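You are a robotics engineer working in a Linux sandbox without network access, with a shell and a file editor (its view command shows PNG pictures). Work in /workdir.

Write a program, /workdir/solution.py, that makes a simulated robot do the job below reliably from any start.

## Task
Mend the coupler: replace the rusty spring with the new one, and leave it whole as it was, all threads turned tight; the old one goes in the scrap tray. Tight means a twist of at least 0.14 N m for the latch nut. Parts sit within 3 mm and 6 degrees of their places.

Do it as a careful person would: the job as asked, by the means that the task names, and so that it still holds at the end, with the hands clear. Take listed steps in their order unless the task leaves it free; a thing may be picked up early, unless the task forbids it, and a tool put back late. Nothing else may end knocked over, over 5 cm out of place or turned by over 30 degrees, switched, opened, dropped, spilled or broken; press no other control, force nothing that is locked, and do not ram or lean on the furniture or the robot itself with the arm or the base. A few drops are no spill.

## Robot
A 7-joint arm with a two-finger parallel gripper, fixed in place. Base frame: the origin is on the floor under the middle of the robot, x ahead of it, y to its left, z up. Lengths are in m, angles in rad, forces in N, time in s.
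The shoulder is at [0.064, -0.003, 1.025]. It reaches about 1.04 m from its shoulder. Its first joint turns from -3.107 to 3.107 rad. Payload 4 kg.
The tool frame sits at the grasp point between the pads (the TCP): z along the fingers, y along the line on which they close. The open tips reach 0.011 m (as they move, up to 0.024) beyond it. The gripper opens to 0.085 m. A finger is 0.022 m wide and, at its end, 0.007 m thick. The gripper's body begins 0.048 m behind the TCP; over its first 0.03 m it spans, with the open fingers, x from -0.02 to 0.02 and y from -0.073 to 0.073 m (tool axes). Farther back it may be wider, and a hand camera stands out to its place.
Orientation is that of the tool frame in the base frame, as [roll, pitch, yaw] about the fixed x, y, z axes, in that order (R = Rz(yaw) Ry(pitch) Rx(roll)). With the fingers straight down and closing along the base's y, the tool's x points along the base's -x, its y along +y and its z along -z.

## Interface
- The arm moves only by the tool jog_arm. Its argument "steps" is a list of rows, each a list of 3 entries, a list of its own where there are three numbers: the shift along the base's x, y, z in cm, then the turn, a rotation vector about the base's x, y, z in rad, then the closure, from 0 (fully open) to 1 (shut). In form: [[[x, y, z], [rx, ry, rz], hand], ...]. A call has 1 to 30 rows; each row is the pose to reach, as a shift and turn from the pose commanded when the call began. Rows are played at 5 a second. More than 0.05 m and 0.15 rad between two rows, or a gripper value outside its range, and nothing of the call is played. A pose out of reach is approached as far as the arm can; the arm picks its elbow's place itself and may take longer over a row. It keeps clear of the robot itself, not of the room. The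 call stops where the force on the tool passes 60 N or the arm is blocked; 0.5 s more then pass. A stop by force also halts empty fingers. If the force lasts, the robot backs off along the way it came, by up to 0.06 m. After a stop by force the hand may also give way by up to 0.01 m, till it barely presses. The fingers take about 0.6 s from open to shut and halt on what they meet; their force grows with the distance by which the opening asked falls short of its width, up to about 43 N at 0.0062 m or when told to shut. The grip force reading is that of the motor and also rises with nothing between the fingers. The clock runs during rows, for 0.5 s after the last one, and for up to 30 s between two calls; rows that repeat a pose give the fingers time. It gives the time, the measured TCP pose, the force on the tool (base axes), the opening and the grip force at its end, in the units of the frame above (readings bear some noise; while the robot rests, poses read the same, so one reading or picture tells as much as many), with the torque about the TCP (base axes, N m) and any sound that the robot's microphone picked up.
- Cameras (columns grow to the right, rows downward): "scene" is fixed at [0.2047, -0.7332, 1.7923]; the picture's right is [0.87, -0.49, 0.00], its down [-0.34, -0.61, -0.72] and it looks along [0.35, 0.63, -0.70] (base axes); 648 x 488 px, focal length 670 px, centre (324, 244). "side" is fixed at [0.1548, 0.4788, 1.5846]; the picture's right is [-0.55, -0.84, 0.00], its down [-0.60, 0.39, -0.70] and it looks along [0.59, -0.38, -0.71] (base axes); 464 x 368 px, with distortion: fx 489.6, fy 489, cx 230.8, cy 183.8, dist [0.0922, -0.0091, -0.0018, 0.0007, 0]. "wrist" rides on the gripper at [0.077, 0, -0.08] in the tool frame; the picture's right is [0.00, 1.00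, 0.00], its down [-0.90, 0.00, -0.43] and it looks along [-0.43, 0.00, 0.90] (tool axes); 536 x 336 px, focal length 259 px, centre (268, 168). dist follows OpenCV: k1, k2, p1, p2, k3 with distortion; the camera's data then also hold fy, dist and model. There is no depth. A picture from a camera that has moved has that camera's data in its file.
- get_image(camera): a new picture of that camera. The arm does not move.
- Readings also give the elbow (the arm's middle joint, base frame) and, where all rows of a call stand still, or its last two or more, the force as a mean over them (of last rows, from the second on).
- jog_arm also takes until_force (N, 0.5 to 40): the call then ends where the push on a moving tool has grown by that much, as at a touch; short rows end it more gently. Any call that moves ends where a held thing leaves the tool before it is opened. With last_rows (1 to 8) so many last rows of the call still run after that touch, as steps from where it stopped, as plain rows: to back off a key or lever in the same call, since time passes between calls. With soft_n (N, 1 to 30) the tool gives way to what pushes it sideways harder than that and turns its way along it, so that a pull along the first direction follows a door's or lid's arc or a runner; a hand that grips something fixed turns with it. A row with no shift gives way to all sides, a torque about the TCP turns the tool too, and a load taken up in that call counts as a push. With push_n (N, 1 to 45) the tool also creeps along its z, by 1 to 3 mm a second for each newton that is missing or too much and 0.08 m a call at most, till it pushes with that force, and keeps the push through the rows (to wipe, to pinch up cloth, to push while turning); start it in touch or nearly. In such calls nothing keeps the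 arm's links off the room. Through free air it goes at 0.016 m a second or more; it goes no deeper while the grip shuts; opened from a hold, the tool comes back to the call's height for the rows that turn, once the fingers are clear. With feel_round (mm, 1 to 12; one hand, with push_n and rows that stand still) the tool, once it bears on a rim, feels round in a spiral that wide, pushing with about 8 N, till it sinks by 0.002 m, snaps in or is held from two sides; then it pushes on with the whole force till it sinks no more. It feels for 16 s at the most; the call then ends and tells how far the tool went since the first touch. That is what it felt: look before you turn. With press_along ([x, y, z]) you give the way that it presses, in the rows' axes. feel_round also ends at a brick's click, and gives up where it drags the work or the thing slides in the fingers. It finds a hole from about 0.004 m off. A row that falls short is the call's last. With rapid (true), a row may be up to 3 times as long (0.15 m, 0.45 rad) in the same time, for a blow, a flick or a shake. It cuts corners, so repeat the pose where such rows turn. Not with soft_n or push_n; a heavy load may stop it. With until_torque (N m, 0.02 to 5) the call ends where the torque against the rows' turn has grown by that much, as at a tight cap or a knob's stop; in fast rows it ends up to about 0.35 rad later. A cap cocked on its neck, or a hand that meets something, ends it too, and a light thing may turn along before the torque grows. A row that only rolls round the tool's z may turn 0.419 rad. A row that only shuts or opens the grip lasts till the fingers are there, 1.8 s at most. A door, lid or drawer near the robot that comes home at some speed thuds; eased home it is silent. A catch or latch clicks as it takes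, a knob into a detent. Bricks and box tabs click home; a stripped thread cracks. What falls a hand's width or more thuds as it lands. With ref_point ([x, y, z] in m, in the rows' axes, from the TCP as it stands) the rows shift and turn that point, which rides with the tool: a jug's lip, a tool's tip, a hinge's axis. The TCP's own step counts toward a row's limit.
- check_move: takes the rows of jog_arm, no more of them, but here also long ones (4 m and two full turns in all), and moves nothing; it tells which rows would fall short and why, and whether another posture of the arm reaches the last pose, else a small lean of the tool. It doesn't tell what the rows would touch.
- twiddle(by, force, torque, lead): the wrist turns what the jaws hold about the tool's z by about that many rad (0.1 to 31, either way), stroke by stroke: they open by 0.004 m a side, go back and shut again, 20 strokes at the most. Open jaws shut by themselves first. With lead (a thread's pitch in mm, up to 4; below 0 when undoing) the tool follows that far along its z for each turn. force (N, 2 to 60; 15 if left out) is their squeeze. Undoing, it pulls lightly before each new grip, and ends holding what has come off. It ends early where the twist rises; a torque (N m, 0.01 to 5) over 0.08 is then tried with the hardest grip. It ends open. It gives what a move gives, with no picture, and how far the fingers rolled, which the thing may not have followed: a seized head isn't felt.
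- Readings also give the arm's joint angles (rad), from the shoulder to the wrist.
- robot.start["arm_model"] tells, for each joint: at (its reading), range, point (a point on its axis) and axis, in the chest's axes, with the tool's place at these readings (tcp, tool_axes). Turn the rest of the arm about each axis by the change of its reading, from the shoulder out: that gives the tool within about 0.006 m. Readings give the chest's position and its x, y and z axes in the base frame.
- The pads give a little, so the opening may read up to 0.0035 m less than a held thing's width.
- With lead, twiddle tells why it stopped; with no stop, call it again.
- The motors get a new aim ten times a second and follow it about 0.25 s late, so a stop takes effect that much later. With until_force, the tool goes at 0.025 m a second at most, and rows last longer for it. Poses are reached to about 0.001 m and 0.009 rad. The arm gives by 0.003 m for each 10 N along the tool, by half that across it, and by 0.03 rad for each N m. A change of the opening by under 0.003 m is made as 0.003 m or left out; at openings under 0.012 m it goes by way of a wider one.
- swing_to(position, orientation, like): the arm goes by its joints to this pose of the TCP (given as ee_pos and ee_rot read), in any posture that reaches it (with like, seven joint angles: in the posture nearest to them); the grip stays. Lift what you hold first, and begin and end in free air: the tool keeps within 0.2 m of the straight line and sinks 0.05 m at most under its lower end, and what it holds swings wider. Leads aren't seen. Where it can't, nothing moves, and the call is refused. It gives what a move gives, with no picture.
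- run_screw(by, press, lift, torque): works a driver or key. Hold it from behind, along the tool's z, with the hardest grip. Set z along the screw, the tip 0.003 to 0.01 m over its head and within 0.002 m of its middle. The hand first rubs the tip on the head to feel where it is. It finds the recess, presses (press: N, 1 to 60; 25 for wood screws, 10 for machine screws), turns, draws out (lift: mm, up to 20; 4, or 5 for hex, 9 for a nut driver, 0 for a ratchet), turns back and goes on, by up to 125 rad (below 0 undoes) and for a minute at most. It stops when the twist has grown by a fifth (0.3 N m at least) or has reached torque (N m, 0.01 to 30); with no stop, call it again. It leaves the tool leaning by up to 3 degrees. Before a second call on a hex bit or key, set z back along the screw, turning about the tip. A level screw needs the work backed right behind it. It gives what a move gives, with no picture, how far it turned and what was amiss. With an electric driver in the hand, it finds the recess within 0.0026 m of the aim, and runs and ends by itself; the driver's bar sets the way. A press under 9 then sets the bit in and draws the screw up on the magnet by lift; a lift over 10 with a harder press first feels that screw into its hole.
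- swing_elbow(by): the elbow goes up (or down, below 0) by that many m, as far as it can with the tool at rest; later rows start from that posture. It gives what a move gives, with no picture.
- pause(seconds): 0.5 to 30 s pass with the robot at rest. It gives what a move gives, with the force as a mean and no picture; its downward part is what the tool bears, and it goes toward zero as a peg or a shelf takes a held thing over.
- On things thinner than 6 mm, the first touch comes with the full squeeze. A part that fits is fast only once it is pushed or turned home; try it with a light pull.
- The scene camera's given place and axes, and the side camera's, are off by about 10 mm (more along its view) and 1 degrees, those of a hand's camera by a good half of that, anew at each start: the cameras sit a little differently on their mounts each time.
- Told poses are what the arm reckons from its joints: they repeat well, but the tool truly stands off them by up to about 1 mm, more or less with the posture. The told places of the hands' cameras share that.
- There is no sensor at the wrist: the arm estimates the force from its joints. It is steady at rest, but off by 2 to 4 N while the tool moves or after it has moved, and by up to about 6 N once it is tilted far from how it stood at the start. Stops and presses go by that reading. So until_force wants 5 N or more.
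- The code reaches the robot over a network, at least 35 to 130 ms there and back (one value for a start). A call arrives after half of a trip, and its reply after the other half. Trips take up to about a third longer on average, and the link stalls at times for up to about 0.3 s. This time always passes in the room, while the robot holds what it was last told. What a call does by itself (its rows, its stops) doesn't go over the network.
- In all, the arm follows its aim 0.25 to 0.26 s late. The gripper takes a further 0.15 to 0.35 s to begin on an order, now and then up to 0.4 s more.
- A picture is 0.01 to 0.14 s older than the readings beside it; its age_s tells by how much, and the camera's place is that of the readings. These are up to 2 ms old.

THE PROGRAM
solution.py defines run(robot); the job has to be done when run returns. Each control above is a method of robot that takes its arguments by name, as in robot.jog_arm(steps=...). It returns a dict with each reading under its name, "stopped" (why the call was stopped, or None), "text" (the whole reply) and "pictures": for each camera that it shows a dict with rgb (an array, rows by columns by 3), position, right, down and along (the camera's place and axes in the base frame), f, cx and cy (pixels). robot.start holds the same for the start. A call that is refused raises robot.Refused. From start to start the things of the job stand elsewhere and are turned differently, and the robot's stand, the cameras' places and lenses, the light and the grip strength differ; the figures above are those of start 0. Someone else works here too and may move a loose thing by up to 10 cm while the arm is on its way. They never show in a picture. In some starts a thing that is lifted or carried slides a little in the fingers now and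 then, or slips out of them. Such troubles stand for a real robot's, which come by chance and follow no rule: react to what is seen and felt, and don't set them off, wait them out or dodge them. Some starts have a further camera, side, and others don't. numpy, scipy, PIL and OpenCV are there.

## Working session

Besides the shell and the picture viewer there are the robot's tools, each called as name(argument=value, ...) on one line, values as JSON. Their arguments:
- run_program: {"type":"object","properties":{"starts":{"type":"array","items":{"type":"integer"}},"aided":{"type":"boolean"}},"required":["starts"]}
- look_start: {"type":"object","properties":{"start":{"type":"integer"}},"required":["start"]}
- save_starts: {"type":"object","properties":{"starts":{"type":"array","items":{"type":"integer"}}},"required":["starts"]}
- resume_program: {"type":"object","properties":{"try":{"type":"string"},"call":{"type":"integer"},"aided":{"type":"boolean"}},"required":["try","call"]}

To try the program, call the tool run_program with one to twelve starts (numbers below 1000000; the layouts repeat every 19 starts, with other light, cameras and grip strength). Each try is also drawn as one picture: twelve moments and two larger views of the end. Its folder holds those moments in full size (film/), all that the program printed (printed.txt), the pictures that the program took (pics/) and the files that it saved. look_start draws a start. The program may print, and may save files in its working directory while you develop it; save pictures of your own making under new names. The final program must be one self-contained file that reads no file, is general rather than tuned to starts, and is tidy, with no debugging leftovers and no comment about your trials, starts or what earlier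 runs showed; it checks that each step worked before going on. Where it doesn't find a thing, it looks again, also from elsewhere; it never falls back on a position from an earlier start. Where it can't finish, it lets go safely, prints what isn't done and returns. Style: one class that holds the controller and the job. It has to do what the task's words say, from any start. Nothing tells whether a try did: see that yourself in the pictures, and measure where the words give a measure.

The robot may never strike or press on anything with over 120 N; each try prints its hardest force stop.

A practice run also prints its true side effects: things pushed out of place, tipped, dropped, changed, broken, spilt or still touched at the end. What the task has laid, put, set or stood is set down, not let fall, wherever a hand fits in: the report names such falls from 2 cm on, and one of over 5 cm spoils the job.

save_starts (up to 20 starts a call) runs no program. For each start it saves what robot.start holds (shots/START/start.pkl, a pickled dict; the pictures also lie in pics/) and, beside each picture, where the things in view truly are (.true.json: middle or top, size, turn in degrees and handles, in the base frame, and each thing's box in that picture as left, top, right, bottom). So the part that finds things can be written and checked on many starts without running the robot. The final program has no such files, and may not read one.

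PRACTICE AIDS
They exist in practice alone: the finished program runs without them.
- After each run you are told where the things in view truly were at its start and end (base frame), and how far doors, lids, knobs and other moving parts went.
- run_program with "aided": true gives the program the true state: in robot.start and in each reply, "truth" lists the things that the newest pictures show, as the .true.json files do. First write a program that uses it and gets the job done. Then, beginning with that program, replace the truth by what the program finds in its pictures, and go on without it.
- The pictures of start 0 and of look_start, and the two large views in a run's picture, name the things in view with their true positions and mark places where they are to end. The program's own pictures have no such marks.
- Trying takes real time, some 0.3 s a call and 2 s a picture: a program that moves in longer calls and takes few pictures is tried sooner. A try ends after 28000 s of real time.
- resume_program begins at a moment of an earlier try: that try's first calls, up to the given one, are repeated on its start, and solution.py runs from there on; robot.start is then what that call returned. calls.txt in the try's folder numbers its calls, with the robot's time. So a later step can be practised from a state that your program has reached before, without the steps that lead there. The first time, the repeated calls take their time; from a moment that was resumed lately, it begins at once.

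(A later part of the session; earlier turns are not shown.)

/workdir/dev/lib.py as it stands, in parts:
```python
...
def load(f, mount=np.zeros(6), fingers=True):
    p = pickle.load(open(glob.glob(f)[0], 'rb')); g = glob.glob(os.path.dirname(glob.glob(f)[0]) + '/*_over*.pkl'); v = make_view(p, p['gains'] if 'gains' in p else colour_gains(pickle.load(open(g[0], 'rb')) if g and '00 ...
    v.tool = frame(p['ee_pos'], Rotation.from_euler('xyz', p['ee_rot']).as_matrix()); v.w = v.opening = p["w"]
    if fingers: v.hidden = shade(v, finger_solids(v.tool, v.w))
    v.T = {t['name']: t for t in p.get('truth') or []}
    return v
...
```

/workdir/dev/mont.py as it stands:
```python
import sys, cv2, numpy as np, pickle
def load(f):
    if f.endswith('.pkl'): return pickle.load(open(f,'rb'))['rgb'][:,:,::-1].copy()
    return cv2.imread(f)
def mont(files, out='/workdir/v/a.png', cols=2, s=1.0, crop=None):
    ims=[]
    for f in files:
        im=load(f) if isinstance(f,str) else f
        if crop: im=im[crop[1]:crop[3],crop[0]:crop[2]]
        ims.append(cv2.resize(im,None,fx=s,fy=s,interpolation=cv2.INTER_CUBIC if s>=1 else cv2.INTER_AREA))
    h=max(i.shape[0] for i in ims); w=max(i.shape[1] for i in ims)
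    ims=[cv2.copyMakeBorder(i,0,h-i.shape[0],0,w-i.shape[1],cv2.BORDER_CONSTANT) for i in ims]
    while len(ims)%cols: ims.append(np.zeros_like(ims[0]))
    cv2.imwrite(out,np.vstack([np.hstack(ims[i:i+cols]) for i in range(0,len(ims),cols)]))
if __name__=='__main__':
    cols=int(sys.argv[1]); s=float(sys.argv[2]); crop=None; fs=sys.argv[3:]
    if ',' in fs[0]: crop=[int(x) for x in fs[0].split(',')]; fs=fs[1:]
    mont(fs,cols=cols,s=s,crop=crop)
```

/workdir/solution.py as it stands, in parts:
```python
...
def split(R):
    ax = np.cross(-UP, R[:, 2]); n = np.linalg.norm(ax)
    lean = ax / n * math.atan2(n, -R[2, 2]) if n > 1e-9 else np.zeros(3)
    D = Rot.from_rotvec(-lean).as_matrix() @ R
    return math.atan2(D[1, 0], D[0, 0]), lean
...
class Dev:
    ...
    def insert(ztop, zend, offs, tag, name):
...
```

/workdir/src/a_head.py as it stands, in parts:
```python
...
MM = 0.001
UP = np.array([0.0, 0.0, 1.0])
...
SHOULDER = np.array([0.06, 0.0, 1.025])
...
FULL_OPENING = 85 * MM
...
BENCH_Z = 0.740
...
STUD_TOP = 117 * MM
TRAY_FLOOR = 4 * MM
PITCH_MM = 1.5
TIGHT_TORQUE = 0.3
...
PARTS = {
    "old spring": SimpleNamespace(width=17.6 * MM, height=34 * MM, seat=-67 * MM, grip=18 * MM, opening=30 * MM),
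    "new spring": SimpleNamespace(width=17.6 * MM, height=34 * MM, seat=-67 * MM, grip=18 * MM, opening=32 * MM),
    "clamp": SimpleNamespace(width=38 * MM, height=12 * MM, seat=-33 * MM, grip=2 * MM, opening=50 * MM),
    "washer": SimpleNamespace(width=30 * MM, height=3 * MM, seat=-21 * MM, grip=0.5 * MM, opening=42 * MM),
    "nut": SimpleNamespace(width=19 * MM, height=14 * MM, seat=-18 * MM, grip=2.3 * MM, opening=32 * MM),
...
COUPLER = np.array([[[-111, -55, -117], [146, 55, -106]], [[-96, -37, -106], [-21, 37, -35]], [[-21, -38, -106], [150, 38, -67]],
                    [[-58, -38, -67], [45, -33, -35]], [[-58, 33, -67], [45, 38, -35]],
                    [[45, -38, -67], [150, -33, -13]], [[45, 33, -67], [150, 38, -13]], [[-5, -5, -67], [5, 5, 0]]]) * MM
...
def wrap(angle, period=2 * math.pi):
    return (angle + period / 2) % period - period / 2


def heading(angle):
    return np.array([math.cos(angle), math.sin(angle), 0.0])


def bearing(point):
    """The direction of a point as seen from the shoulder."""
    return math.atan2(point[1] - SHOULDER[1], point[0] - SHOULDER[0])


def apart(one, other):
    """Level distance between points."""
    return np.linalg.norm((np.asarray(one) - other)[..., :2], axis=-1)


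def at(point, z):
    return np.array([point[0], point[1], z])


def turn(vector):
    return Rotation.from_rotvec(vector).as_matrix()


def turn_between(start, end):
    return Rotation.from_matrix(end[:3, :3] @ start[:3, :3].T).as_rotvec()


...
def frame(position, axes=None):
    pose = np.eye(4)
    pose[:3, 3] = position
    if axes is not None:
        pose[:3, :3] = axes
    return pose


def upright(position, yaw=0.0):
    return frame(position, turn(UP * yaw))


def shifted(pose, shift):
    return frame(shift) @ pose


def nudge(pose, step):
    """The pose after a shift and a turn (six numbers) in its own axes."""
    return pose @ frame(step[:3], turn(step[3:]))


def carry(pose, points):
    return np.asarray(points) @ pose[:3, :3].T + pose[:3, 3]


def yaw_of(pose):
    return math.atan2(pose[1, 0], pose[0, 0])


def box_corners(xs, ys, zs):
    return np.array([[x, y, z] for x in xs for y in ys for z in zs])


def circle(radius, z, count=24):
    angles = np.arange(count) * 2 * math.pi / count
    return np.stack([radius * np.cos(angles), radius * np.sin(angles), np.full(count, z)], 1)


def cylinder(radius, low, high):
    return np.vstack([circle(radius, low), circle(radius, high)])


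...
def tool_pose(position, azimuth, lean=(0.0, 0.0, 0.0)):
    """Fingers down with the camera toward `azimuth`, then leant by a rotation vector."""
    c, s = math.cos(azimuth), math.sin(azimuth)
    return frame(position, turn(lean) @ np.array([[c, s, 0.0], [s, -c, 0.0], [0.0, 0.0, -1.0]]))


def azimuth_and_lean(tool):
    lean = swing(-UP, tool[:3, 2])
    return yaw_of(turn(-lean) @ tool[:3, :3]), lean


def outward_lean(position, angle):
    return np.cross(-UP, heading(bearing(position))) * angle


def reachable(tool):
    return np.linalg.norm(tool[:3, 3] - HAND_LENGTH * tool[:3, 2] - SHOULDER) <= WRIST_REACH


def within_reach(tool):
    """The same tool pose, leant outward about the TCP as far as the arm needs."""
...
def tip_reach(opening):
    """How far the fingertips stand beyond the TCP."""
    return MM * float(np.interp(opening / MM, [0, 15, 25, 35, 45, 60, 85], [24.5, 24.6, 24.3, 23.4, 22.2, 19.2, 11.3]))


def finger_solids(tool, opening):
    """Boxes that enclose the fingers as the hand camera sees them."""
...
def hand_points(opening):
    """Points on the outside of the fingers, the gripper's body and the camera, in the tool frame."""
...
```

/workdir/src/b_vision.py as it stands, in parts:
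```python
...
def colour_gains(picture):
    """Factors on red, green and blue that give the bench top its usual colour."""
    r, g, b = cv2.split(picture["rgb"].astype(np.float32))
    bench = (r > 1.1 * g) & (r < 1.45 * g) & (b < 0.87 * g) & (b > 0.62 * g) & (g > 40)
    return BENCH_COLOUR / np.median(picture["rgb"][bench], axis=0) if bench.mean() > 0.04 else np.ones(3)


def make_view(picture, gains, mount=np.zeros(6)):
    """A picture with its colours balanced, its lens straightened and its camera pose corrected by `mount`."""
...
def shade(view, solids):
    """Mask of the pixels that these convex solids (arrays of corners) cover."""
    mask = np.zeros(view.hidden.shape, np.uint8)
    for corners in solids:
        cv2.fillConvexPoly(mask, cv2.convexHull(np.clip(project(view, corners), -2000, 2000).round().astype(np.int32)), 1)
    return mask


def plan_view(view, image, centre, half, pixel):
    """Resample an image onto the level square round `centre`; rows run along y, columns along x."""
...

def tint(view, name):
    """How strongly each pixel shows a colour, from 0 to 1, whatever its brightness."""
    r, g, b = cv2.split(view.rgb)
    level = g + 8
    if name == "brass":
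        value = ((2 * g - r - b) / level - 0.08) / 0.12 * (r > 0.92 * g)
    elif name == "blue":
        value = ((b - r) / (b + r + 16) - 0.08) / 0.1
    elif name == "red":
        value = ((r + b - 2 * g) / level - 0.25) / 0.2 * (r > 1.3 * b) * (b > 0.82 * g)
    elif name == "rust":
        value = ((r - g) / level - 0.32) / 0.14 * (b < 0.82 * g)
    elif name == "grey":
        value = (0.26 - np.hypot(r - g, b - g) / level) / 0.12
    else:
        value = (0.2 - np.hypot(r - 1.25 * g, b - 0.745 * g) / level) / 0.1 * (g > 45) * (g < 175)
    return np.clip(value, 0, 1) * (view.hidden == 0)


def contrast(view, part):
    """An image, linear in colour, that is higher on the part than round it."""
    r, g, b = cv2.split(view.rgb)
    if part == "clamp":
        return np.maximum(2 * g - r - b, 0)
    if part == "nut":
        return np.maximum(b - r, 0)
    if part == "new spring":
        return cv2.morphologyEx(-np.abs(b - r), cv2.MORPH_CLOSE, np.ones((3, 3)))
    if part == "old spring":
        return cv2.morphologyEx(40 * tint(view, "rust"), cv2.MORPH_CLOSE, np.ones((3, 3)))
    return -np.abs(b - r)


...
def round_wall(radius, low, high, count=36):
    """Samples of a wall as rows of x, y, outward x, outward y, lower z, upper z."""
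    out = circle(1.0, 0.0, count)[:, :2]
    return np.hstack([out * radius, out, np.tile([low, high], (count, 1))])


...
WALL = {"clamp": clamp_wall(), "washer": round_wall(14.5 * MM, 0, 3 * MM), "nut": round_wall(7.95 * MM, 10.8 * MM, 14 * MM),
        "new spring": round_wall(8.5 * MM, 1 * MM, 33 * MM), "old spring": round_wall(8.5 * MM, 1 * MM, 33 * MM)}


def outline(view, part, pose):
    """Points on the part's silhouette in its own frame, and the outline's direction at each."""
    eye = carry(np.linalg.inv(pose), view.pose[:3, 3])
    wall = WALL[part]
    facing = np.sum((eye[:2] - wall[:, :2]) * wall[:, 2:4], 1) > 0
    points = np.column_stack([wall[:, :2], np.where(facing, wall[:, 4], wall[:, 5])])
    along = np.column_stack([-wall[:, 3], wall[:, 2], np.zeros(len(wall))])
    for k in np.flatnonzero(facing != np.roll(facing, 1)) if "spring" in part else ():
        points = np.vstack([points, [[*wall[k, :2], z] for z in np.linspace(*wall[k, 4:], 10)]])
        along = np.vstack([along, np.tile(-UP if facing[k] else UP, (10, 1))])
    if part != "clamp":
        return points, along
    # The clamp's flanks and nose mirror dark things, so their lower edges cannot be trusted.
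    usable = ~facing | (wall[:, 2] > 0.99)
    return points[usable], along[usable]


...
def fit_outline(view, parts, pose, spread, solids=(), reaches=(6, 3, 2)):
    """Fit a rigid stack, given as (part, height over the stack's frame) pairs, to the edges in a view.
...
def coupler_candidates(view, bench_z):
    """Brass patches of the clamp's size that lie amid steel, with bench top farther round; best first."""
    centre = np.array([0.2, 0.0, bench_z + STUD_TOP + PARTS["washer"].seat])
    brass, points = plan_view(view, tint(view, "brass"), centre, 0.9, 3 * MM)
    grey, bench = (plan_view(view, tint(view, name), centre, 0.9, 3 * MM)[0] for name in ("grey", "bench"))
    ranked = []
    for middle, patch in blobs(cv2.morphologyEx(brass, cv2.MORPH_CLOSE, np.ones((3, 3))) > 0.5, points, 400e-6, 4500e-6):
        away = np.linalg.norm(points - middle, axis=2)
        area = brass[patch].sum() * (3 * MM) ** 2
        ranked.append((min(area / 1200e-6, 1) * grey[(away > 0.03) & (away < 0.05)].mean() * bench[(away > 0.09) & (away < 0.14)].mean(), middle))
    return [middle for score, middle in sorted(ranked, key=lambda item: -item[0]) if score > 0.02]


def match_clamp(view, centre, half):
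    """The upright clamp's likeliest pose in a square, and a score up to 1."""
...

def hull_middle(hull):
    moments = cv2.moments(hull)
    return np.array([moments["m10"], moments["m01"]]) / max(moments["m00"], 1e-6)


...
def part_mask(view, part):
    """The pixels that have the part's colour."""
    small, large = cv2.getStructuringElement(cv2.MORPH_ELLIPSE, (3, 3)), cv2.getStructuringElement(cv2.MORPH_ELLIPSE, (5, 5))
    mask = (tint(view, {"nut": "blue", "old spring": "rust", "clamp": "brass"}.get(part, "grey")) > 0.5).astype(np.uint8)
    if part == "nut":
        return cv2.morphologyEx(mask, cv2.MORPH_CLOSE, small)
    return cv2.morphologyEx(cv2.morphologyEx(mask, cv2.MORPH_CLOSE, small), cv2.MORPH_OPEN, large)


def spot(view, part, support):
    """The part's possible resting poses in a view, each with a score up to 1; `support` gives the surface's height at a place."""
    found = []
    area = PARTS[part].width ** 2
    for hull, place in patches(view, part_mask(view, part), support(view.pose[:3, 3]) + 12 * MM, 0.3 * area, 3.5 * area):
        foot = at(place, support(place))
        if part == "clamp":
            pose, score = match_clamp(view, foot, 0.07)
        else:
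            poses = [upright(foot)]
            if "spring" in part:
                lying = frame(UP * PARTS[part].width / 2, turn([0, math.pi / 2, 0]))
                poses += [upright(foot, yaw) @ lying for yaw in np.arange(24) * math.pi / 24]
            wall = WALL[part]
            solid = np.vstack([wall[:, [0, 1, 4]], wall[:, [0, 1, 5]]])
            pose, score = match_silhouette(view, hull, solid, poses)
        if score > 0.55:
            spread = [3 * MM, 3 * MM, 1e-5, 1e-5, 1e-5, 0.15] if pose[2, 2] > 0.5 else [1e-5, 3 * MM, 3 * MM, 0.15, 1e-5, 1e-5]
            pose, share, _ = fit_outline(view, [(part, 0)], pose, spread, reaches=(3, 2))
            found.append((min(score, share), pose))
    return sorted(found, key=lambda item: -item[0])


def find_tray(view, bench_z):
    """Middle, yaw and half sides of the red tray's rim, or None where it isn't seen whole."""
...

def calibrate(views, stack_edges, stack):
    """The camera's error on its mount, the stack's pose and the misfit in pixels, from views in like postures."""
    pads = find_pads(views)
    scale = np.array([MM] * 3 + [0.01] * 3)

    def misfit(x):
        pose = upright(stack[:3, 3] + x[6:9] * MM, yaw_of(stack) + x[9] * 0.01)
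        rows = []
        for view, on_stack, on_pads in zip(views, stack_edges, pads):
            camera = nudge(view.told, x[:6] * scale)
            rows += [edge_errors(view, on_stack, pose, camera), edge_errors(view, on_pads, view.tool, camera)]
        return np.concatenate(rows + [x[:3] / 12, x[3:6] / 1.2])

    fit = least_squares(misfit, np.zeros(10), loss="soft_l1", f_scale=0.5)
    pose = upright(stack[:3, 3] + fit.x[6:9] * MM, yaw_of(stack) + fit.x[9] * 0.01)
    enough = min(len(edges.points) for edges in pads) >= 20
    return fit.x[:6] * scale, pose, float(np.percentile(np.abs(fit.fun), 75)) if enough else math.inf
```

View /workdir/v/a.png

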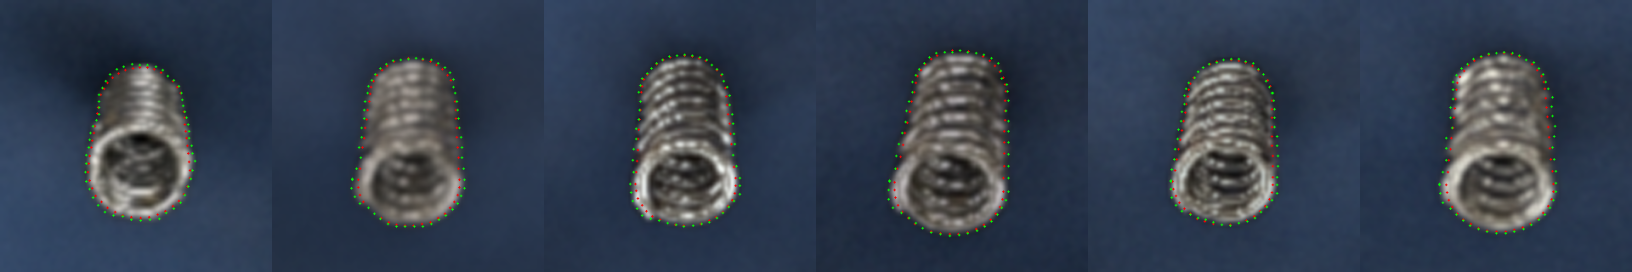

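```bash
cd /workdir; python3 - <<'EOF'
s=open('/workdir/src/b_vision.py').read()
s=s.replace('(r > 1.3 * b) * (b > 0.82 * g)','(r > 1.3 * b) * (g - b < 0.17 * (r - b))').replace('/ 0.14 * (b < 0.82 * g)','/ 0.14 * (g - b > 0.17 * (r - b))')
s=s.replace('round_wall(8.5 * MM, 1 * MM, 33 * MM)','round_wall(8.85 * MM, 0.7 * MM, 33.3 * MM)')
s=s.replace('''def outline(view, part, pose):''','''# What shows of the assembled latch, by height over the clamp's underside, and what hides parts of it.
STACK = [("clamp", 0.0), ("washer", 12 * MM), ("nut", 15 * MM)]
STACK_SOLIDS = [cylinder(12 * MM, 15 * MM, 27 * MM), cylinder(9.5 * MM, 27 * MM, 30 * MM), cylinder(6 * MM, 20 * MM, 34 * MM)]


def outline(view, part, pose):''').replace('33.3 * MM)}\n\n\n# What','33.3 * MM)}\n# What')
s=s.replace('''def hull_middle''','''def find_stack(view, guess, half):
    """The assembled latch's pose and edges in a square round a guess of the clamp's place, or None."""
    pose, score = match_clamp(view, guess, half)
    pose, share, edges = fit_outline(view, STACK, pose, [5 * MM, 5 * MM, 5 * MM, 0.02, 0.02, 0.15], STACK_SOLIDS)
    return SimpleNamespace(pose=pose, edges=edges) if score > 0.45 and share > 0.6 else None


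def hull_middle''')
s=s.replace('''def calibrate(views, stack_edges, stack):
    """The camera's error on its mount, the stack's pose and the misfit in pixels, from views in like postures."""''','''def calibrate(views, stack_edges, stack, height_spread):
    """The camera's error on its mount, the stack's pose and the misfit in pixels, from views in like postures."""''')
s=s.replace("[x[:3] / 12, x[3:6] / 1.2]","[x[:3] / 12, x[3:6] / 1.2, x[8:9] * MM / height_spread]")
open('/workdir/src/b_vision.py','w').write(s)
EOF
cat > src/c_job.py <<'EOF'


class CouplerRepair:
    """The arm's controller and the job.

    RuntimeError gives the job up. InterruptedError means that a step went amiss in a way that a fresh
    attempt at it can mend, as when a part leaves the fingers.
    """

    def __init__(self, robot):
        self.robot = robot
        self.note(robot.start)
        self.aim = self.tool
        self.opening = FULL_OPENING
        first = robot.start["pictures"].get("wrist") or self.picture("wrist")
        self.tool_in_camera = np.linalg.inv(make_view(first, np.ones(3)).told) @ self.tool
        self.gains = None
        self.mount = np.zeros(6)
        self.bench_z = BENCH_Z
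        self.stud = None
        self.chart = None
        self.tray = None
        self.places = {}
        self.held = None
        self.hold = None

    # ------------------------------------------------------------ the job
    def run(self):
        steps = [("find the coupler", self.find_coupler),
                 ("take the nut off", self.remove_nut),
                 ("take the clamp and washer off", self.remove_clamp),
                 ("put the rusty spring in the scrap tray", self.scrap_old_spring),
                 ("fit the new spring", self.fit_spring),
                 ("fit the clamp and washer", self.fit_clamp),
                 ("fit the nut", self.fit_nut),
                 ("tighten the nut", self.tighten_nut),
                 ("check the finished latch", self.inspect)]
        for done, (_, step) in enumerate(steps):
            try:
                self.persist(step)
            except (RuntimeError, self.robot.Refused) as trouble:
                self.let_go()
                print(f"Stopped because {trouble}. Not done: " + "; ".join(name for name, _ in steps[done:]) + ".")
                return
        print("The coupler is mended and the rusty spring is in the scrap tray.")

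    def persist(self, step, attempts=5):
        for _ in range(attempts):
            try:
                return step()
            except InterruptedError as trouble:
                reason = str(trouble)
                print(f"Trying again, since {reason}.")
                self.let_go()
        raise RuntimeError(reason)

    def find_coupler(self):
        self.grip(FULL_OPENING)
        self.move(shifted(self.aim, UP * max(0.0, self.bench_z + 0.36 - self.aim[2, 3])))
        for guess in self.coupler_guesses():
            wide = self.overview(guess, 0.05)
            found = filter(None, (find_stack(wide, at(place, self.seat_z("clamp")), 0.05) for place in coupler_candidates(wide, self.bench_z)[:2]))
            stack = next(found, None)
            if stack:
                break
        else:
            raise RuntimeError("the coupler was not found")
        near = self.overview(stack.pose[:3, 3], 0.16)
        self.measure_stud(stack.pose)
        for view in (wide, near):
            view.pose = nudge(view.told, self.mount)
            view.hidden = shade(view, finger_solids(view.tool, view.opening))
        self.chart_bench([wide, near])
        self.tray = find_tray(wide, self.bench_z) or find_tray(near, self.bench_z)
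        springs = self.sight(wide, "new spring") + self.sight(near, "new spring")
        if springs:
            self.places["new spring"] = springs[0]

    def coupler_guesses(self):
        """Where the fixed cameras see the coupler, then places all round the arm."""
        for camera in self.robot.start["pictures"]:
            if camera != "wrist":
                picture = self.picture(camera)
                yield from coupler_candidates(make_view(picture, colour_gains(picture)), self.bench_z)[:1]
        for angle in (0.0, 0.7, 1.4, -0.7, -1.4):
            yield SHOULDER + 0.62 * heading(angle)

    def measure_stud(self, stack):
        """Calibrate the hand camera on the latch from two heights, then feel the top of the stud."""
        views, edges = [], []
        for height in (93 * MM, 28 * MM):
            self.move(within_reach(tool_pose(at(stack[:3, 3], self.bench_z + STUD_TOP + height), yaw_of(stack))), settle=True)
            views.append(self.look())
            found = find_stack(views[-1], at(stack[:3, 3], self.seat_z("clamp")), 0.05)
            if not found:
                raise InterruptedError("the latch was not seen from close by")
            edges.append(found.edges)
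            self.mount, stack, misfit = calibrate(views, edges, found.pose, 2 * MM if len(views) == 1 else 20 * MM)
        if misfit > 1.0:
            raise InterruptedError("the views of the latch disagree")
        top = stack[:3, 3] - UP * PARTS["clamp"].seat + UP * tip_reach(0)
        self.move(tool_pose(top + UP * 12 * MM, yaw_of(stack)))
        self.grip(0)
        self.move(tool_pose(top + UP * 5 * MM, yaw_of(stack)))
        if not self.feel_down(11 * MM):
            raise InterruptedError("the stud was not felt where it was seen")
        self.bench_z = self.tool[2, 3] - tip_reach(0) - STUD_TOP
        self.move(tool_pose(top + UP * 12 * MM, yaw_of(stack)))
        self.mount, stack, _ = calibrate(views, edges, upright(at(stack[:3, 3], self.seat_z("clamp")), yaw_of(stack)), 0.2 * MM)
        self.stud = upright(at(stack[:3, 3], self.bench_z + STUD_TOP), yaw_of(stack))

    def remove_nut(self):
        self.grip(PARTS["nut"].opening)
        self.travel(self.grip_pose("nut", self.seated("nut"), yaw_of(self.stud) + math.pi / 6))
        for _ in range(7):
            stop = self.twiddle(by=-31, lead=-PITCH_MM)
            if "come off" in stop:
                break
        else:
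            raise RuntimeError("the nut did not come off")
        azimuth = azimuth_and_lean(self.tool)[0]
        self.take_hold("nut", upright(self.tool[:3, 3] - UP * (tip_reach(PARTS["nut"].width) + PARTS["nut"].grip), azimuth))
        self.lift_off()
        self.put_aside()

    def remove_clamp(self):
        self.take_from_stud("clamp")
        self.put_aside()

    def scrap_old_spring(self):
        self.take_from_stud("old spring")
        target = self.scrap_place()
        self.set_down(target)

    def fit_spring(self):
        self.fetch("new spring")
        if np.linalg.norm(self.hold[:2, 2]) > 0.03:
            self.put_aside()
            self.fetch("new spring")
        self.put_on_stud()

    def fit_clamp(self):
        self.fetch("clamp")
        self.put_on_stud()

    def fit_nut(self):
        self.fetch("nut")
        self.put_on_stud()

    def tighten_nut(self):
        nut = PARTS["nut"]
        self.travel(shifted(self.grip_pose("nut", self.places["nut"], yaw_of(self.stud)), UP * 1.5 * MM))
        for _ in range(6):
            stop = self.twiddle(by=31, lead=PITCH_MM, torque=TIGHT_TORQUE)
            if "torque" in stop:
                break
        else:
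            raise RuntimeError("the nut did not come tight")
        self.rise()

    def inspect(self):
        self.travel(within_reach(tool_pose(self.stud[:3, 3] + UP * 40 * MM, yaw_of(self.stud))))
        self.grip(FULL_OPENING)
        stack = find_stack(self.look(), self.seated("clamp")[:3, 3], 0.04)
        self.move(within_reach(tool_pose(self.stud[:3, 3] + UP * 0.13, yaw_of(self.stud))))
        if not stack:
            raise RuntimeError("the latch does not look as it did")

    # ------------------------------------------------------------ handling parts
    def seat_z(self, part):
        return self.bench_z + STUD_TOP + PARTS[part].seat

    def seated(self, part):
        return shifted(self.stud, UP * PARTS[part].seat)

    def grip_pose(self, part, pose, azimuth):
        """The tool pose that grips an upright part from above."""
        return tool_pose(pose[:3, 3] + UP * (PARTS[part].grip + tip_reach(PARTS[part].width)), azimuth)

    def take_hold(self, part, pose):
        """Shut the fingers on a part that stands at this pose."""
        self.grip(0)
        if abs(self.reading["gripper_width"] - PARTS[part].width) > 3.5 * MM:
            self.grip(PARTS[part].opening)
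            raise InterruptedError(f"the fingers missed the {part}")
        self.held = part
        self.hold = np.linalg.inv(self.tool) @ pose
        self.hold[1, 3] = 0.0

    def take_from_stud(self, part):
        self.grip(PARTS[part].opening)
        self.travel(self.grip_pose(part, self.seated(part), yaw_of(self.stud)))
        self.take_hold(part, self.seated(part))
        self.lift_off()

    def lift_off(self):
        self.move(shifted(self.aim, UP * (self.travel_z() - self.aim[2, 3])), step=8 * MM)
        self.look()

    def fetch(self, part):
        """Find a loose part, look at it from close by and lift it."""
        self.grip(PARTS[part].opening + 10 * MM)
        pose = self.locate(part)
        for _ in range(4):
            goal = self.plan_grip(part, pose)
            self.travel(within_reach(shifted(goal, UP * (PARTS[part].height - PARTS[part].grip + 14 * MM))), direct=True)
            seen = self.sight(self.look(), part, pose)
            moved = not seen or apart(seen[0][:3, 3], pose[:3, 3]) > 4 * MM
            pose = seen[0] if seen else self.locate(part)
            if not moved:
                break
        else:
            raise InterruptedError(f"the {part} could not be pinned down")
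        self.places[part] = pose
        goal = self.plan_grip(part, pose)
        self.move(shifted(goal, UP * (self.aim[2, 3] - goal[2, 3])), opening=PARTS[part].opening)
        if self.move(goal, step=5 * MM, until_force=6):
            raise InterruptedError(f"the fingers met something on the way to the {part}")
        self.look()
        self.take_hold(part, pose)
        self.move(shifted(self.aim, UP * 25 * MM), settle=True)
        self.look()

    def plan_grip(self, part, pose):
        """Of the grips that suit the part, the one with room for the hand that is turned least."""
        if part == "clamp":
            azimuths = [yaw_of(pose)]
        else:
            azimuths = yaw_of(self.stud) + np.arange(24) * math.pi / 12
        options = [self.grip_pose(part, pose, azimuth) for azimuth in azimuths]
        if not reachable(shifted(options[0], UP * 10 * MM)) and "spring" in part:
            middle = pose[:3, 3] + UP * (PARTS[part].grip + 9 * MM)
            for angle in np.arange(0.05, 0.8, 0.02):
                leant = tool_pose(middle, bearing(middle), outward_lean(middle, angle)) @ frame([0, 0, 9 * MM - tip_reach(PARTS[part].width)])
                if reachable(shifted(leant, UP * 10 * MM)):
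                    return leant
        return max(options, key=lambda tool: min(self.gap(tool, PARTS[part].opening), 15 * MM)
                   - 2 * MM * abs(wrap(azimuth_and_lean(tool)[0] - yaw_of(self.stud))))

    def put_aside(self):
        """Stand the held part on free bench top."""
        self.set_down(self.parking_pose(self.held))

    def set_down(self, goal):
        """Lower the held part till it bears, with the tool near this pose, and let go."""
        part = self.held
        self.travel(shifted(goal, UP * 6 * MM))
        self.look()
        if not self.feel_down(20 * MM):
            raise InterruptedError(f"nothing bore the {part}")
        self.release()
        self.rise()

    def release(self):
        part, self.held = self.held, None
        self.places[part] = self.tool @ self.hold
        self.grip(PARTS[part].opening)

    def put_on_stud(self):
        """Thread the held part over the stud, feeling round where it lands on the top, and lower it to its seat."""
        part = self.held
        goal = self.tool_for(upright(self.stud[:3, 3], yaw_of(self.stud)))
        self.travel(shifted(goal, UP * 10 * MM), settle=True)
        self.look()
        rings = [radius * MM * heading(yaw_of(self.stud) + angle) for radius in (2.5, 4.5) for angle in np.array([0, 3, 1, 4, 2, 5]) * math.pi / 3]
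        for offset in [np.zeros(3)] + rings:
            self.move(shifted(goal, offset + UP * 3 * MM))
            if not self.feel_down(9 * MM):
                break
            self.move(shifted(self.aim, UP * (goal[2, 3] + 3 * MM - self.aim[2, 3])))
        else:
            raise InterruptedError(f"the {part} did not go over the stud")
        rest = self.stud[2, 3] + (-9 * MM if part == "nut" else PARTS[part].seat)
        for force in (6, 10):
            self.feel_down((self.tool @ self.hold)[2, 3] - rest + 8 * MM, force, 4 * MM)
            if (self.tool @ self.hold)[2, 3] < rest + 2 * MM:
                break
        self.release()
        self.places[part] = upright(at(self.stud[:3, 3], rest), yaw_of(self.stud))
        self.rise()
        self.look()

    def tool_for(self, pose):
        """The tool pose that brings the held part to this pose; a round part may stand turned."""
        if self.held != "clamp":
            pose = pose @ upright(np.zeros(3), -azimuth_and_lean(np.linalg.inv(self.hold))[0])
        return pose @ np.linalg.inv(self.hold)

    def let_go(self):
        """Put down whatever is held and take the hand up."""
        try:
            if self.held:
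                self.rise()
                self.put_aside()
        except (InterruptedError, RuntimeError, self.robot.Refused):
            self.held = None
        self.grip(min(self.reading["gripper_width"] + 12 * MM, FULL_OPENING))
        self.rise()

    # ------------------------------------------------------------ looking
    def picture(self, camera):
        return self.robot.get_image(camera=camera)["pictures"][camera]

    def look(self):
        picture = self.picture("wrist")
        if self.stud is None:
            self.gains = colour_gains(picture)
        view = make_view(picture, self.gains, self.mount)
        view.tool, view.opening = view.told @ self.tool_in_camera, self.reading["gripper_width"]
        view.hidden = shade(view, finger_solids(view.tool, view.opening))
        return view

    def overview(self, place, back):
        """Look straight down from high up, with the TCP so much nearer to the shoulder than the place."""
        position = at(place - back * heading(bearing(place)), self.bench_z + 0.35)
        self.move(within_reach(tool_pose(position, bearing(place), outward_lean(place, 0.44))), settle=True)
        return self.look()

    def sight(self, view, part, expected=None):
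        """Poses at which a view shows the loose part, the nearest to the expected pose first."""
        poses = [pose for score, pose in spot(view, part, lambda place: self.support(view, place)) if score > 0.55]
        poses = [pose for pose in poses if apart(pose[:3, 3], self.stud[:3, 3]) < 0.45]
        return poses if expected is None else sorted(poses, key=lambda pose: apart(pose[:3, 3], expected[:3, 3]))

    def locate(self, part):
        """Look for a loose part where it was last seen, then from higher up all round."""
        expected = self.places.get(part)
        if expected is not None:
            self.travel(within_reach(tool_pose(at(expected[:3, 3], self.travel_z()), azimuth_and_lean(self.plan_grip(part, expected))[0])), settle=True)
            seen = self.sight(self.look(), part, expected)
            if seen:
                return seen[0]
        self.rise()
        for along in (0.0, -0.2, 0.2):
            seen = self.sight(self.overview(carry(self.stud, [along, 0, 0]), 0.1), part, expected)
            if seen:
                return seen[0]
        raise RuntimeError(f"the {part} was not found")

    def support(self, view, place):
        """The height of the surface under a part at this place."""
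        trays = plan_view(view, np.maximum(tint(view, "blue"), tint(view, "red")), at(place, self.bench_z), 0.04, 2 * MM)[0]
        return self.bench_z + (TRAY_FLOOR if trays.mean() > 0.3 else 0.0)

    # ------------------------------------------------------------ room
    def chart_bench(self, views):
        """Chart the bare bench top, and how far each place lies within something tall or unseen."""
        centre, half, pixel = at(self.stud[:3, 3], self.bench_z), 0.56, 4 * MM
        bare = low = 0
        for view in views:
            plan, points = plan_view(view, np.dstack([tint(view, name) for name in ("bench", "blue", "red")]), centre, half, pixel)
            bare, low = np.maximum(bare, plan[..., 0]), np.maximum(low, plan.max(2))
        local = carry(np.linalg.inv(self.stud), points)
        coupler = (np.abs(local[..., 0] - 0.02) < 0.16) & (np.abs(local[..., 1]) < 0.075)
        tall = cv2.morphologyEx(((low < 0.5) & ~coupler).astype(np.uint8), cv2.MORPH_OPEN, cv2.getStructuringElement(cv2.MORPH_ELLIPSE, (13, 13)))
        depth = cv2.distanceTransform(tall, cv2.DIST_L2, 5) - cv2.distanceTransform(1 - tall, cv2.DIST_L2, 5)
        room = cv2.distanceTransform((bare > 0.5).astype(np.uint8), cv2.DIST_L2, 5)
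        self.chart = SimpleNamespace(points=points, pixel=pixel, room=room * pixel, depth=depth * pixel)

    def gap(self, tool, opening):
        """The hand's least distance from the coupler and from tall things, which are taken to slope like the leaflet."""
        points = carry(tool, hand_points(opening))
        local = carry(np.linalg.inv(self.stud), points)[:, None]
        beyond = np.maximum(COUPLER[:, 0] - local, local - COUPLER[:, 1])
        coupler = np.linalg.norm(np.maximum(beyond, 0), axis=2) + np.minimum(beyond.max(2), 0)
        cells = (points - self.chart.points[0, 0])[:, 1::-1].T / self.chart.pixel
        depth = map_coordinates(self.chart.depth, cells, order=1, mode="nearest")
        rise = points[:, 2] - self.bench_z
        return min(coupler.min(), np.maximum(0.46 * rise - 0.89 * depth, rise - 0.27).min())

    def parking_pose(self, part):
        """A tool pose that stands the held part on bare bench top, near the stud and with room for the hand."""
        points, room = self.chart.points[::2, ::2].reshape(-1, 3), self.chart.room[::2, ::2].ravel()
        for other, pose in self.places.items():
            if other != part:
                room = np.minimum(room, apart(points, pose[:3, 3]) - 0.04)
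        need = PARTS[part].opening / 2 + 12 * MM
        leaning = np.linalg.norm(self.hold[:2, 2]) > 0.2
        best = (-math.inf, None)
        for k in np.flatnonzero((room > need) & (apart(points, self.stud[:3, 3]) < 0.3)):
            for yaw in (bearing(points[k]),) if leaning else (yaw_of(self.stud),):
                tool = self.tool_for(upright(points[k], yaw))
                if reachable(tool_pose(at(points[k], self.travel_z()), 0.0)):
                    worth = min(self.gap(tool, PARTS[part].opening + 10 * MM), 15 * MM) + 0.4 * min(room[k] - need, 15 * MM) - 0.04 * apart(points[k], self.stud[:3, 3])
                    best = max(best, (worth, tool), key=lambda item: item[0])
        if best[1] is None or self.gap(best[1], PARTS[part].opening) < 3 * MM:
            raise RuntimeError(f"there is no room to put the {part} down")
        return best[1]

    def scrap_place(self):
        """A tool pose that stands the held spring in the scrap tray, as seen from right above it."""
        for _ in range(3):
            self.travel(within_reach(tool_pose(at(self.tray.pose[:3, 3] - 0.06 * heading(yaw_of(self.stud)), self.travel_z()), yaw_of(self.stud))), settle=True)
            tray = find_tray(self.look(), self.bench_z)
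            if tray:
                self.tray = tray
                break
        options = []
        for x, y, _ in box_corners((-1, 0, 1), (-1, 0, 1), (0,)):
            place = carry(self.tray.pose, [*(self.tray.half - 48 * MM) * (x, y), 0])
            options.append(within_reach(self.tool_for(upright(place, yaw_of(self.stud)))))
        return max(options, key=lambda tool: min(self.gap(tool, 35 * MM), 15 * MM) - 0.05 * np.linalg.norm(tool[:2, 2]) - 0.02 * apart(tool[:3, 3], self.tray.pose[:3, 3]))

    # ------------------------------------------------------------ the arm
    def note(self, reading):
        self.reading = reading
        self.tool = frame(reading["ee_pos"], Rotation.from_euler("xyz", reading["ee_rot"]).as_matrix())
        return reading["stopped"] or ""

    def jog(self, poses, **options):
        """Play these tool poses; returns why the call stopped, if it did."""
        closure = 1 - self.opening / FULL_OPENING
        rows = [[(100 * (pose[:3, 3] - self.aim[:3, 3])).tolist(), turn_between(self.aim, pose).tolist(), closure] for pose in poses]
        stop = self.note(self.robot.jog_arm(steps=rows, **options))
        self.aim = poses[-1]
        if stop or np.linalg.norm(self.tool[:3, 3] - self.aim[:3, 3]) > 4 * MM:
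            self.aim = self.tool
        elif not options:
            self.aim = frame(0.7 * self.aim[:3, 3] + 0.3 * self.tool[:3, 3], turn(0.3 * turn_between(self.aim, self.tool)) @ self.aim[:3, :3])
        if self.held and ("left the tool" in stop or self.reading["gripper_width"] < PARTS[self.held].width / 2):
            part, self.held = self.held, None
            self.places[part] = self.tool @ self.hold
            raise InterruptedError(f"the {part} slipped out of the fingers")
        return stop

    def move(self, *goals, step=0.04, opening=None, settle=False, **options):
        """Go through these poses on straight lines, turning the way that the last joint allows; returns why it stopped, if it did."""
        if opening is not None:
            self.opening = opening
        poses, start = [], self.aim
        roll = self.reading["joint angles"][6]
        for goal in goals:
            (azimuth, lean), (azimuth_to, lean_to) = azimuth_and_lean(start), azimuth_and_lean(goal)
            shift, spin = goal[:3, 3] - start[:3, 3], wrap(azimuth_to - azimuth)
            roll -= wrap(bearing(goal[:3, 3]) - bearing(start[:3, 3]))
            if abs(roll + spin) > 2.9 and abs(spin) > 0.3:
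                spin = wrap(roll + spin) - roll
            roll += spin
            count = max(1, math.ceil(max(np.linalg.norm(shift) / step, (abs(spin) + np.linalg.norm(lean_to - lean)) / 0.14)))
            poses += [tool_pose(start[:3, 3] + shift * k, azimuth + spin * k, lean + (lean_to - lean) * k) for k in np.arange(1, count + 1) / count]
            poses += [goal] * (settle or goal is not goals[-1])
            start = goal
        for first in range(0, len(poses), 22):
            stop = self.jog(poses[first:first + 22], **options)
            if stop and options:
                return stop
            if stop or np.linalg.norm(self.tool[:3, 3] - poses[first:first + 22][-1][:3, 3]) > 15 * MM:
                raise InterruptedError(f"the arm was held up ({stop or 'out of reach'})")
        return ""

    def travel_z(self):
        """The TCP's height at which the fingers and what they hold pass over the stud."""
        hang = self.hold[2, 3] + 12 * MM if self.held else 0.0
        return self.bench_z + STUD_TOP + max(hang, 40 * MM)

    def rise(self):
        if self.aim[2, 3] < self.travel_z() - 2 * MM:
            self.move(within_reach(shifted(self.aim, UP * (self.travel_z() - self.aim[2, 3]))))

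    def travel(self, goal, direct=False, settle=False):
        """Go up, across and down to a pose; with `direct`, a small change of pose is made at once."""
        near = apart(goal[:3, 3], self.aim[:3, 3]) < (30 * MM if direct else 3 * MM) and np.linalg.norm(turn_between(self.aim, goal)) < 0.2
        goals = [goal]
        if not near and goal[2, 3] < self.travel_z() - 3 * MM:
            goals.insert(0, within_reach(shifted(goal, UP * (self.travel_z() - goal[2, 3]))))
        if not near and self.aim[2, 3] < self.travel_z() - 3 * MM:
            goals.insert(0, within_reach(shifted(self.aim, UP * (self.travel_z() - self.aim[2, 3]))))
        self.move(*goals, settle=settle or direct)

    def feel_down(self, depth, force=5, step=2 * MM):
        """Lower the tool gently; tells whether it met something."""
        return bool(self.move(shifted(self.aim, -UP * depth), step=step, until_force=force))

    def grip(self, opening):
        if opening != self.opening:
            self.opening = opening
            self.jog([self.aim])

    def twiddle(self, **options):
        stop = self.note(self.robot.twiddle(force=25, **options))
        self.aim, self.opening = self.tool, self.reading["gripper_width"]
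        return stop


def run(robot):
    CouplerRepair(robot).run()
EOF
cat > dev/wrap.py <<'EOF'


import pickle, json, inspect as _inspect, traceback, io, sys
np.set_printoptions(precision=1, suppress=True, linewidth=220)
LOG = open('log.txt', 'w')
def log(*a): print(*a, file=LOG, flush=True)
NAMES = {'nut': 'latch nut', 'clamp': 'ball clamp', 'washer': 'latch washer', 'old spring': 'rusty spring', 'new spring': 'new spring'}
def callers():
    skip = {'note', 'jog', 'move', 'look', 'picture', 'callers', 'run', 'persist', '<module>', 'travel', '<genexpr>', '<listcomp>'}
    return [f.function for f in _inspect.stack(0) if f.filename == __file__ and f.function not in skip] if '__file__' in globals() else [f.function for f in _inspect.stack(0)[:9] if f.function not in skip]
class Dev(CouplerRepair):
    n = 0; T = None; held = None
    def truth(self, rep):
        if self.T is None: self.T = {}
        for t in rep.get('truth') or []:
            o = self.T.get(t['name']); self.T[t['name']] = t
            c = t.get('centre', t.get('top'))
            if o and c is not None and t['name'] != NAMES.get(self.held) and np.linalg.norm(np.subtract(c, o.get('centre', o.get('top')))) > 0.004:
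                log('      moved', t['name'], o.get('centre', o.get('top')), '->', c, t.get('yaw'), t.get('tilt'))
    def note(self, reading):
        stop = super().note(reading); self.truth(reading)
        snd = [l for l in reading['text'].split('\n') if 'sound' in l.lower() or 'hear' in l.lower()]
        a, l = azimuth_and_lean(self.tool)
        log('%6.1f' % reading['time_s'], '<'.join(callers()[:2]), self.tool[:3, 3] * 1000, 'az %.0f lean %.0f' % (math.degrees(a), math.degrees(np.linalg.norm(l))), 'F', reading['force'], 'w %.1f' % (reading['gripper_width'] * 1000), 'q3 %.2f q7 %.2f' % (reading['joint angles'][2], reading['joint angles'][6]), reading.get('fingers rolled', ''), stop[:50], *snd)
        return stop
    def picture(self, camera):
        rep = self.robot.get_image(camera=camera); self.truth(rep); self.rep = rep
        return rep['pictures'][camera]
    def look(self):
        v = super().look(); p = dict(self.rep['pictures']['wrist'])
        p.update(ee_pos=v.tool[:3, 3], ee_rot=Rotation.from_matrix(v.tool[:3, :3]).as_euler('xyz'), w=v.opening, truth=self.rep.get('truth'), gains=self.gains, mount=self.mount, held=self.held, hold=self.hold, stud=self.stud, bench_z=self.bench_z)
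        name = '%03d_%s' % (self.n, (callers() or ['x'])[0]); self.n += 1
        pickle.dump(p, open(name + '.pkl', 'wb'))
        t = self.held and {x['name']: x for x in self.rep.get('truth') or []}.get(NAMES[self.held])
        if t: log('      pic', name, self.held, 'true in tool', carry(np.linalg.inv(v.tool), t['centre']) * 1000, 'yaw %.0f tilt' % math.degrees(wrap(math.radians(t['yaw']) - azimuth_and_lean(v.tool)[0])), t['tilt'], 'hold', carry(self.hold, UP * PARTS[self.held].height / 2) * 1000)
        else: log('      pic', name)
        return v
    def persist(self, step, *a, **k):
        log('==', step.__name__)
        r = super().persist(step, *a, **k)
        if step.__name__ == 'find_coupler':
            log('   stud', self.stud[:3, 3] * 1000, math.degrees(yaw_of(self.stud)), 'mount', self.mount * 1000, 'true', self.T.get('latch nut'))
            pickle.dump(dict(chart=self.chart, stud=self.stud, tray=self.tray, places=self.places, bench_z=self.bench_z, mount=self.mount, gains=self.gains), open('state.pk', 'wb'))
        return r
    def let_go(self):
        log('!!', sys.exc_info()[1]); super().let_go()


def run(robot):
    try: Dev(robot).run()
    except Exception: log(traceback.format_exc()); raise
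EOF
cat > dev/build.sh <<'EOF'
#!/bin/bash
# usage: build.sh [extra dev files]
cd /workdir; cat src/a_head.py src/b_vision.py src/c_job.py "$@" > solution.py; python3 -m pyflakes solution.py 2>/dev/null | head; python3 -c "import ast;ast.parse(open('solution.py').read())"; wc -l solution.py
EOF
chmod +x dev/build.sh; dev/build.sh dev/wrap.py
cat > dev/t8.py <<'EOF'
exec(open('/workdir/dev/lib.py').read()); exec(open('/workdir/src/c_job.py').read())
import time
M=pickle.load(open('dev/mounts.pkl','rb')); ims=[]
for s in M:
    T=json.load(open(f'runs/006_start{s}/truth1.json'))
    V=[load(f'runs/006_start{s}/0{k}*.pkl',M[s]) for k in range(6)]
    j=CouplerRepair.__new__(CouplerRepair); j.bench_z=.74; j.places={}
    c=coupler_candidates(V[0],.74); st=find_stack(V[0],at(c[0],.824),.05)
    m,p,e=calibrate([V[5]],[find_stack(V[5],at(c[0],.824),.05).edges],st.pose,2*MM)
    print(s,len(c),(st.pose[:3,3]-T['latch nut']['centre'])*1000,(p[:3,3]-T['latch nut']['centre'])*1000,e)
    j.stud=upright(at(T['latch nut']['centre'],.857),np.radians(T['ball coupler']['yaw']))
    j.chart_bench([V[0]]); im=np.dstack([j.chart.room*3000,j.chart.depth*2000+0*j.chart.room,(j.chart.depth>0)*100]).clip(0,255).astype(np.uint8).copy()
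    for part in('nut','clamp'):
        j.held=part; g=j.grip_pose(part,j.seated(part),yaw_of(j.stud)); j.hold=np.linalg.inv(g)@j.seated(part)
        t0=time.time()
        try: t=j.parking_pose(part)
        except RuntimeError as e: print(e); continue
        j.places[part]=t@j.hold; print('  ',part,carry(np.linalg.inv(j.stud),t[:3,3])*1000,'gap %.1f'%(j.gap(t,PARTS[part].opening)*1000),'%.2f'%(time.time()-t0))
        cv2.circle(im,tuple(((t[:2,3]-j.chart.points[0,0,:2])/.004).astype(int)),4,(255,255,255),-1)
    print('   gaps on stud',[round(j.gap(j.grip_pose(q,j.seated(q),yaw_of(j.stud)),PARTS[q].opening)*1000,1) for q in PARTS])
    ims.append(im[::-1])
mont(ims,cols=6)
EOF
python3 dev/t8.py
```

```text
1054 solution.py
0 2 [  1.17  -1.58 -19.7 ] [  0.18  -0.05 -21.42] 0.3627903959376482
   nut [ -13.78 -118.13  -90.22] gap 18.0 0.24
   clamp [  79.16 -129.51  -91.96] gap 22.0 0.11
   gaps on stud [np.float64(3.0), np.float64(2.0), np.float64(5.9), np.float64(16.0), np.float64(11.0)]
1 1 [ -1.13   0.99 -25.14] [  0.55   1.07 -22.63] 0.3072827445406487
   nut [ 69.03 119.61 -90.22] gap 14.1 0.10
   clamp [-15.   106.58 -91.96] gap 5.1 0.02
   gaps on stud [np.float64(3.0), np.float64(2.0), np.float64(5.9), np.float64(16.0), np.float64(11.0)]
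4 2 [ -2.38   0.4  -22.68] [ -0.59   0.05 -22.42] 0.30910332246298466
   nut [-15.84 117.87 -90.22] gap 17.7 0.13
   clamp [ 128.72 -125.5   -91.96] gap 18.0 0.04
   gaps on stud [np.float64(3.0), np.float64(2.0), np.float64(5.9), np.float64(16.0), np.float64(11.0)]
5 1 [ -1.27  -1.69 -22.35] [  0.15   0.6  -22.45] 0.26592367504991726
   nut [ -6.55 119.82 -90.22] gap 19.5 0.11
   clamp [101.01 116.09 -91.96] gap 8.6 0.03
   gaps on stud [np.float64(3.0), np.float64(2.0), np.float64(5.9), np.float64(16.0), np.float64(11.0)]
7 1 [  1.98   1.66 -21.13] [  1.23   0.99 -21.08] 0.33178034487726327
   nut [ -9.8  118.52 -90.22] gap 17.8 0.11
   clamp [ 80.66 121.68 -91.96] gap 14.2 0.03
   gaps on stud [np.float64(3.0), np.float64(2.0), np.float64(5.9), np.float64(16.0), np.float64(11.0)]
14 1 [  1.7    0.88 -23.25] [  0.64   0.63 -21.42] 0.42870023110675515
   nut [ -6.94 118.73 -90.22] gap 18.5 0.16
   clamp [ 86.57 123.65 -91.96] gap 16.2 0.05
   gaps on stud [np.float64(3.0), np.float64(2.0), np.float64(5.9), np.float64(16.0), np.float64(11.0)]
```

View /workdir/v/a.png

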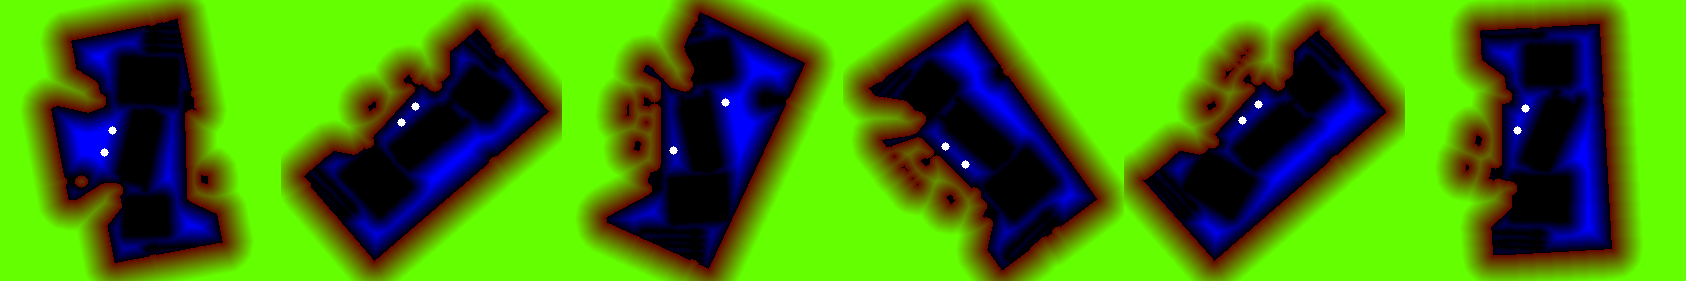

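```bash
cd /workdir; python3 - <<'EOF'
s=open('/workdir/src/c_job.py').read()
s=s.replace('''        tall = cv2.morphologyEx(((low < 0.5) & ~coupler).astype(np.uint8), cv2.MORPH_OPEN, cv2.getStructuringElement(cv2.MORPH_ELLIPSE, (13, 13)))
''','''        tall = opened(~(opened(low > 0.5, 5) | coupler), 13).astype(np.uint8)
''')
a=s.index('    def parking_pose'); b=s.index('    def scrap_place')
s=s[:a]+'''    def parking_pose(self, part, tool_at):
        """Of the tool poses that `tool_at` gives for places on bare bench top, a roomy one near the stud."""
        points, room = self.chart.points[::2, ::2].reshape(-1, 3), self.chart.room[::2, ::2].ravel()
        for other, pose in self.places.items():
            if other != part:
                room = np.minimum(room, apart(points, pose[:3, 3]) - 0.04)
        spare = room - PARTS[part].opening / 2 - 12 * MM
        best = (-math.inf, None)
        for k in np.flatnonzero((spare > 0) & (apart(points, self.stud[:3, 3]) < 0.3)):
            if reachable(tool_pose(at(points[k], self.stud[2, 3] + 40 * MM), 0.0)):
                tool = tool_at(points[k])
                worth = min(self.gap(tool, PARTS[part].opening + 10 * MM), 15 * MM) + 0.4 * min(spare[k], 15 * MM)
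                best = max(best, (worth - 0.04 * apart(points[k], self.stud[:3, 3]), tool), key=lambda item: item[0])
        if best[1] is None or self.gap(best[1], PARTS[part].opening) < 3 * MM:
            raise RuntimeError(f"there is no room to put the {part} down")
        return best[1]

'''+s[b:]
s=s.replace('''        self.set_down(self.parking_pose(self.held))
''','''        leaning = np.linalg.norm(self.hold[:2, 2]) > 0.2
        self.set_down(self.parking_pose(self.held, lambda place: self.tool_for(upright(place, bearing(place) if leaning else yaw_of(self.stud)))))
''')
s=s.replace('''        self.tray = find_tray(wide''','''        self.places["clamp"] = self.parking_pose("clamp", lambda place: self.grip_pose("clamp", upright(place), yaw_of(self.stud)))
        self.tray = find_tray(wide''')
open('/workdir/src/c_job.py','w').write(s)
s=open('/workdir/src/b_vision.py').read()
s=s.replace('''def tint(view''','''def opened(mask, size):
    """A mask without its parts that are narrower than `size` pixels."""
    return cv2.morphologyEx(mask.astype(np.uint8), cv2.MORPH_OPEN, cv2.getStructuringElement(cv2.MORPH_ELLIPSE, (size, size))) > 0


def closed(image):
    return cv2.morphologyEx(image, cv2.MORPH_CLOSE, np.ones((3, 3)))


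def tint(view''')
s=s.replace("cv2.morphologyEx(-np.abs(b - r), cv2.MORPH_CLOSE, np.ones((3, 3)))","closed(-np.abs(b - r))").replace('cv2.morphologyEx(40 * tint(view, "rust"), cv2.MORPH_CLOSE, np.ones((3, 3)))','closed(40 * tint(view, "rust"))').replace("cv2.morphologyEx(brass, cv2.MORPH_CLOSE, np.ones((3, 3)))","closed(brass)")
a=s.index('    small, large = cv2'); b=s.index('def spot(')
s=s[:a]+'''    mask = closed(tint(view, {"nut": "blue", "old spring": "rust", "clamp": "brass"}.get(part, "grey"))) > 0.5
    return mask if part == "nut" else opened(mask, 5)


'''+s[b:]
open('/workdir/src/b_vision.py','w').write(s)
EOF
cat > dev/t9.py <<'EOF'
exec(open('/workdir/dev/lib.py').read())
for f,part in [('007_start11/00','new spring'),('007_start11/06','clamp'),('007_start11/12','nut'),('005_start11/03','nut'),('005_start11/15','clamp'),('005_start11/21','old spring')]:
    v=load(f'runs/{f}*.pkl'); print(f,part,[('%.2f'%sc,p[:3,3]*1000,np.degrees(yaw_of(p))) for sc,p in spot(v,part,lambda p:.744 if 'spring' in part else .74)])
EOF
python3 dev/t9.py; dev/build.sh dev/wrap.py
```

```text
007_start11/00 new spring [('0.92', array([ 580.41, -281.83,  744.  ]), np.float64(-5.952065609879027))]
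007_start11/06 clamp [('0.76', array([535.45, -28.48, 740.  ]), np.float64(74.02564722148962))]
007_start11/12 nut [('0.96', array([545.5 , 101.94, 740.  ]), np.float64(-5.370675038361749))]
005_start11/03 nut [('0.97', array([545.5, 101.8, 740. ]), np.float64(1.055835663651365))]
005_start11/15 clamp [('0.89', array([530.43, -58.8 , 740.  ]), np.float64(74.14836528833087))]
005_start11/21 old spring [('0.80', array([655.63, 201.73, 744.  ]), np.float64(38.35801580206662))]
1060 solution.py
```

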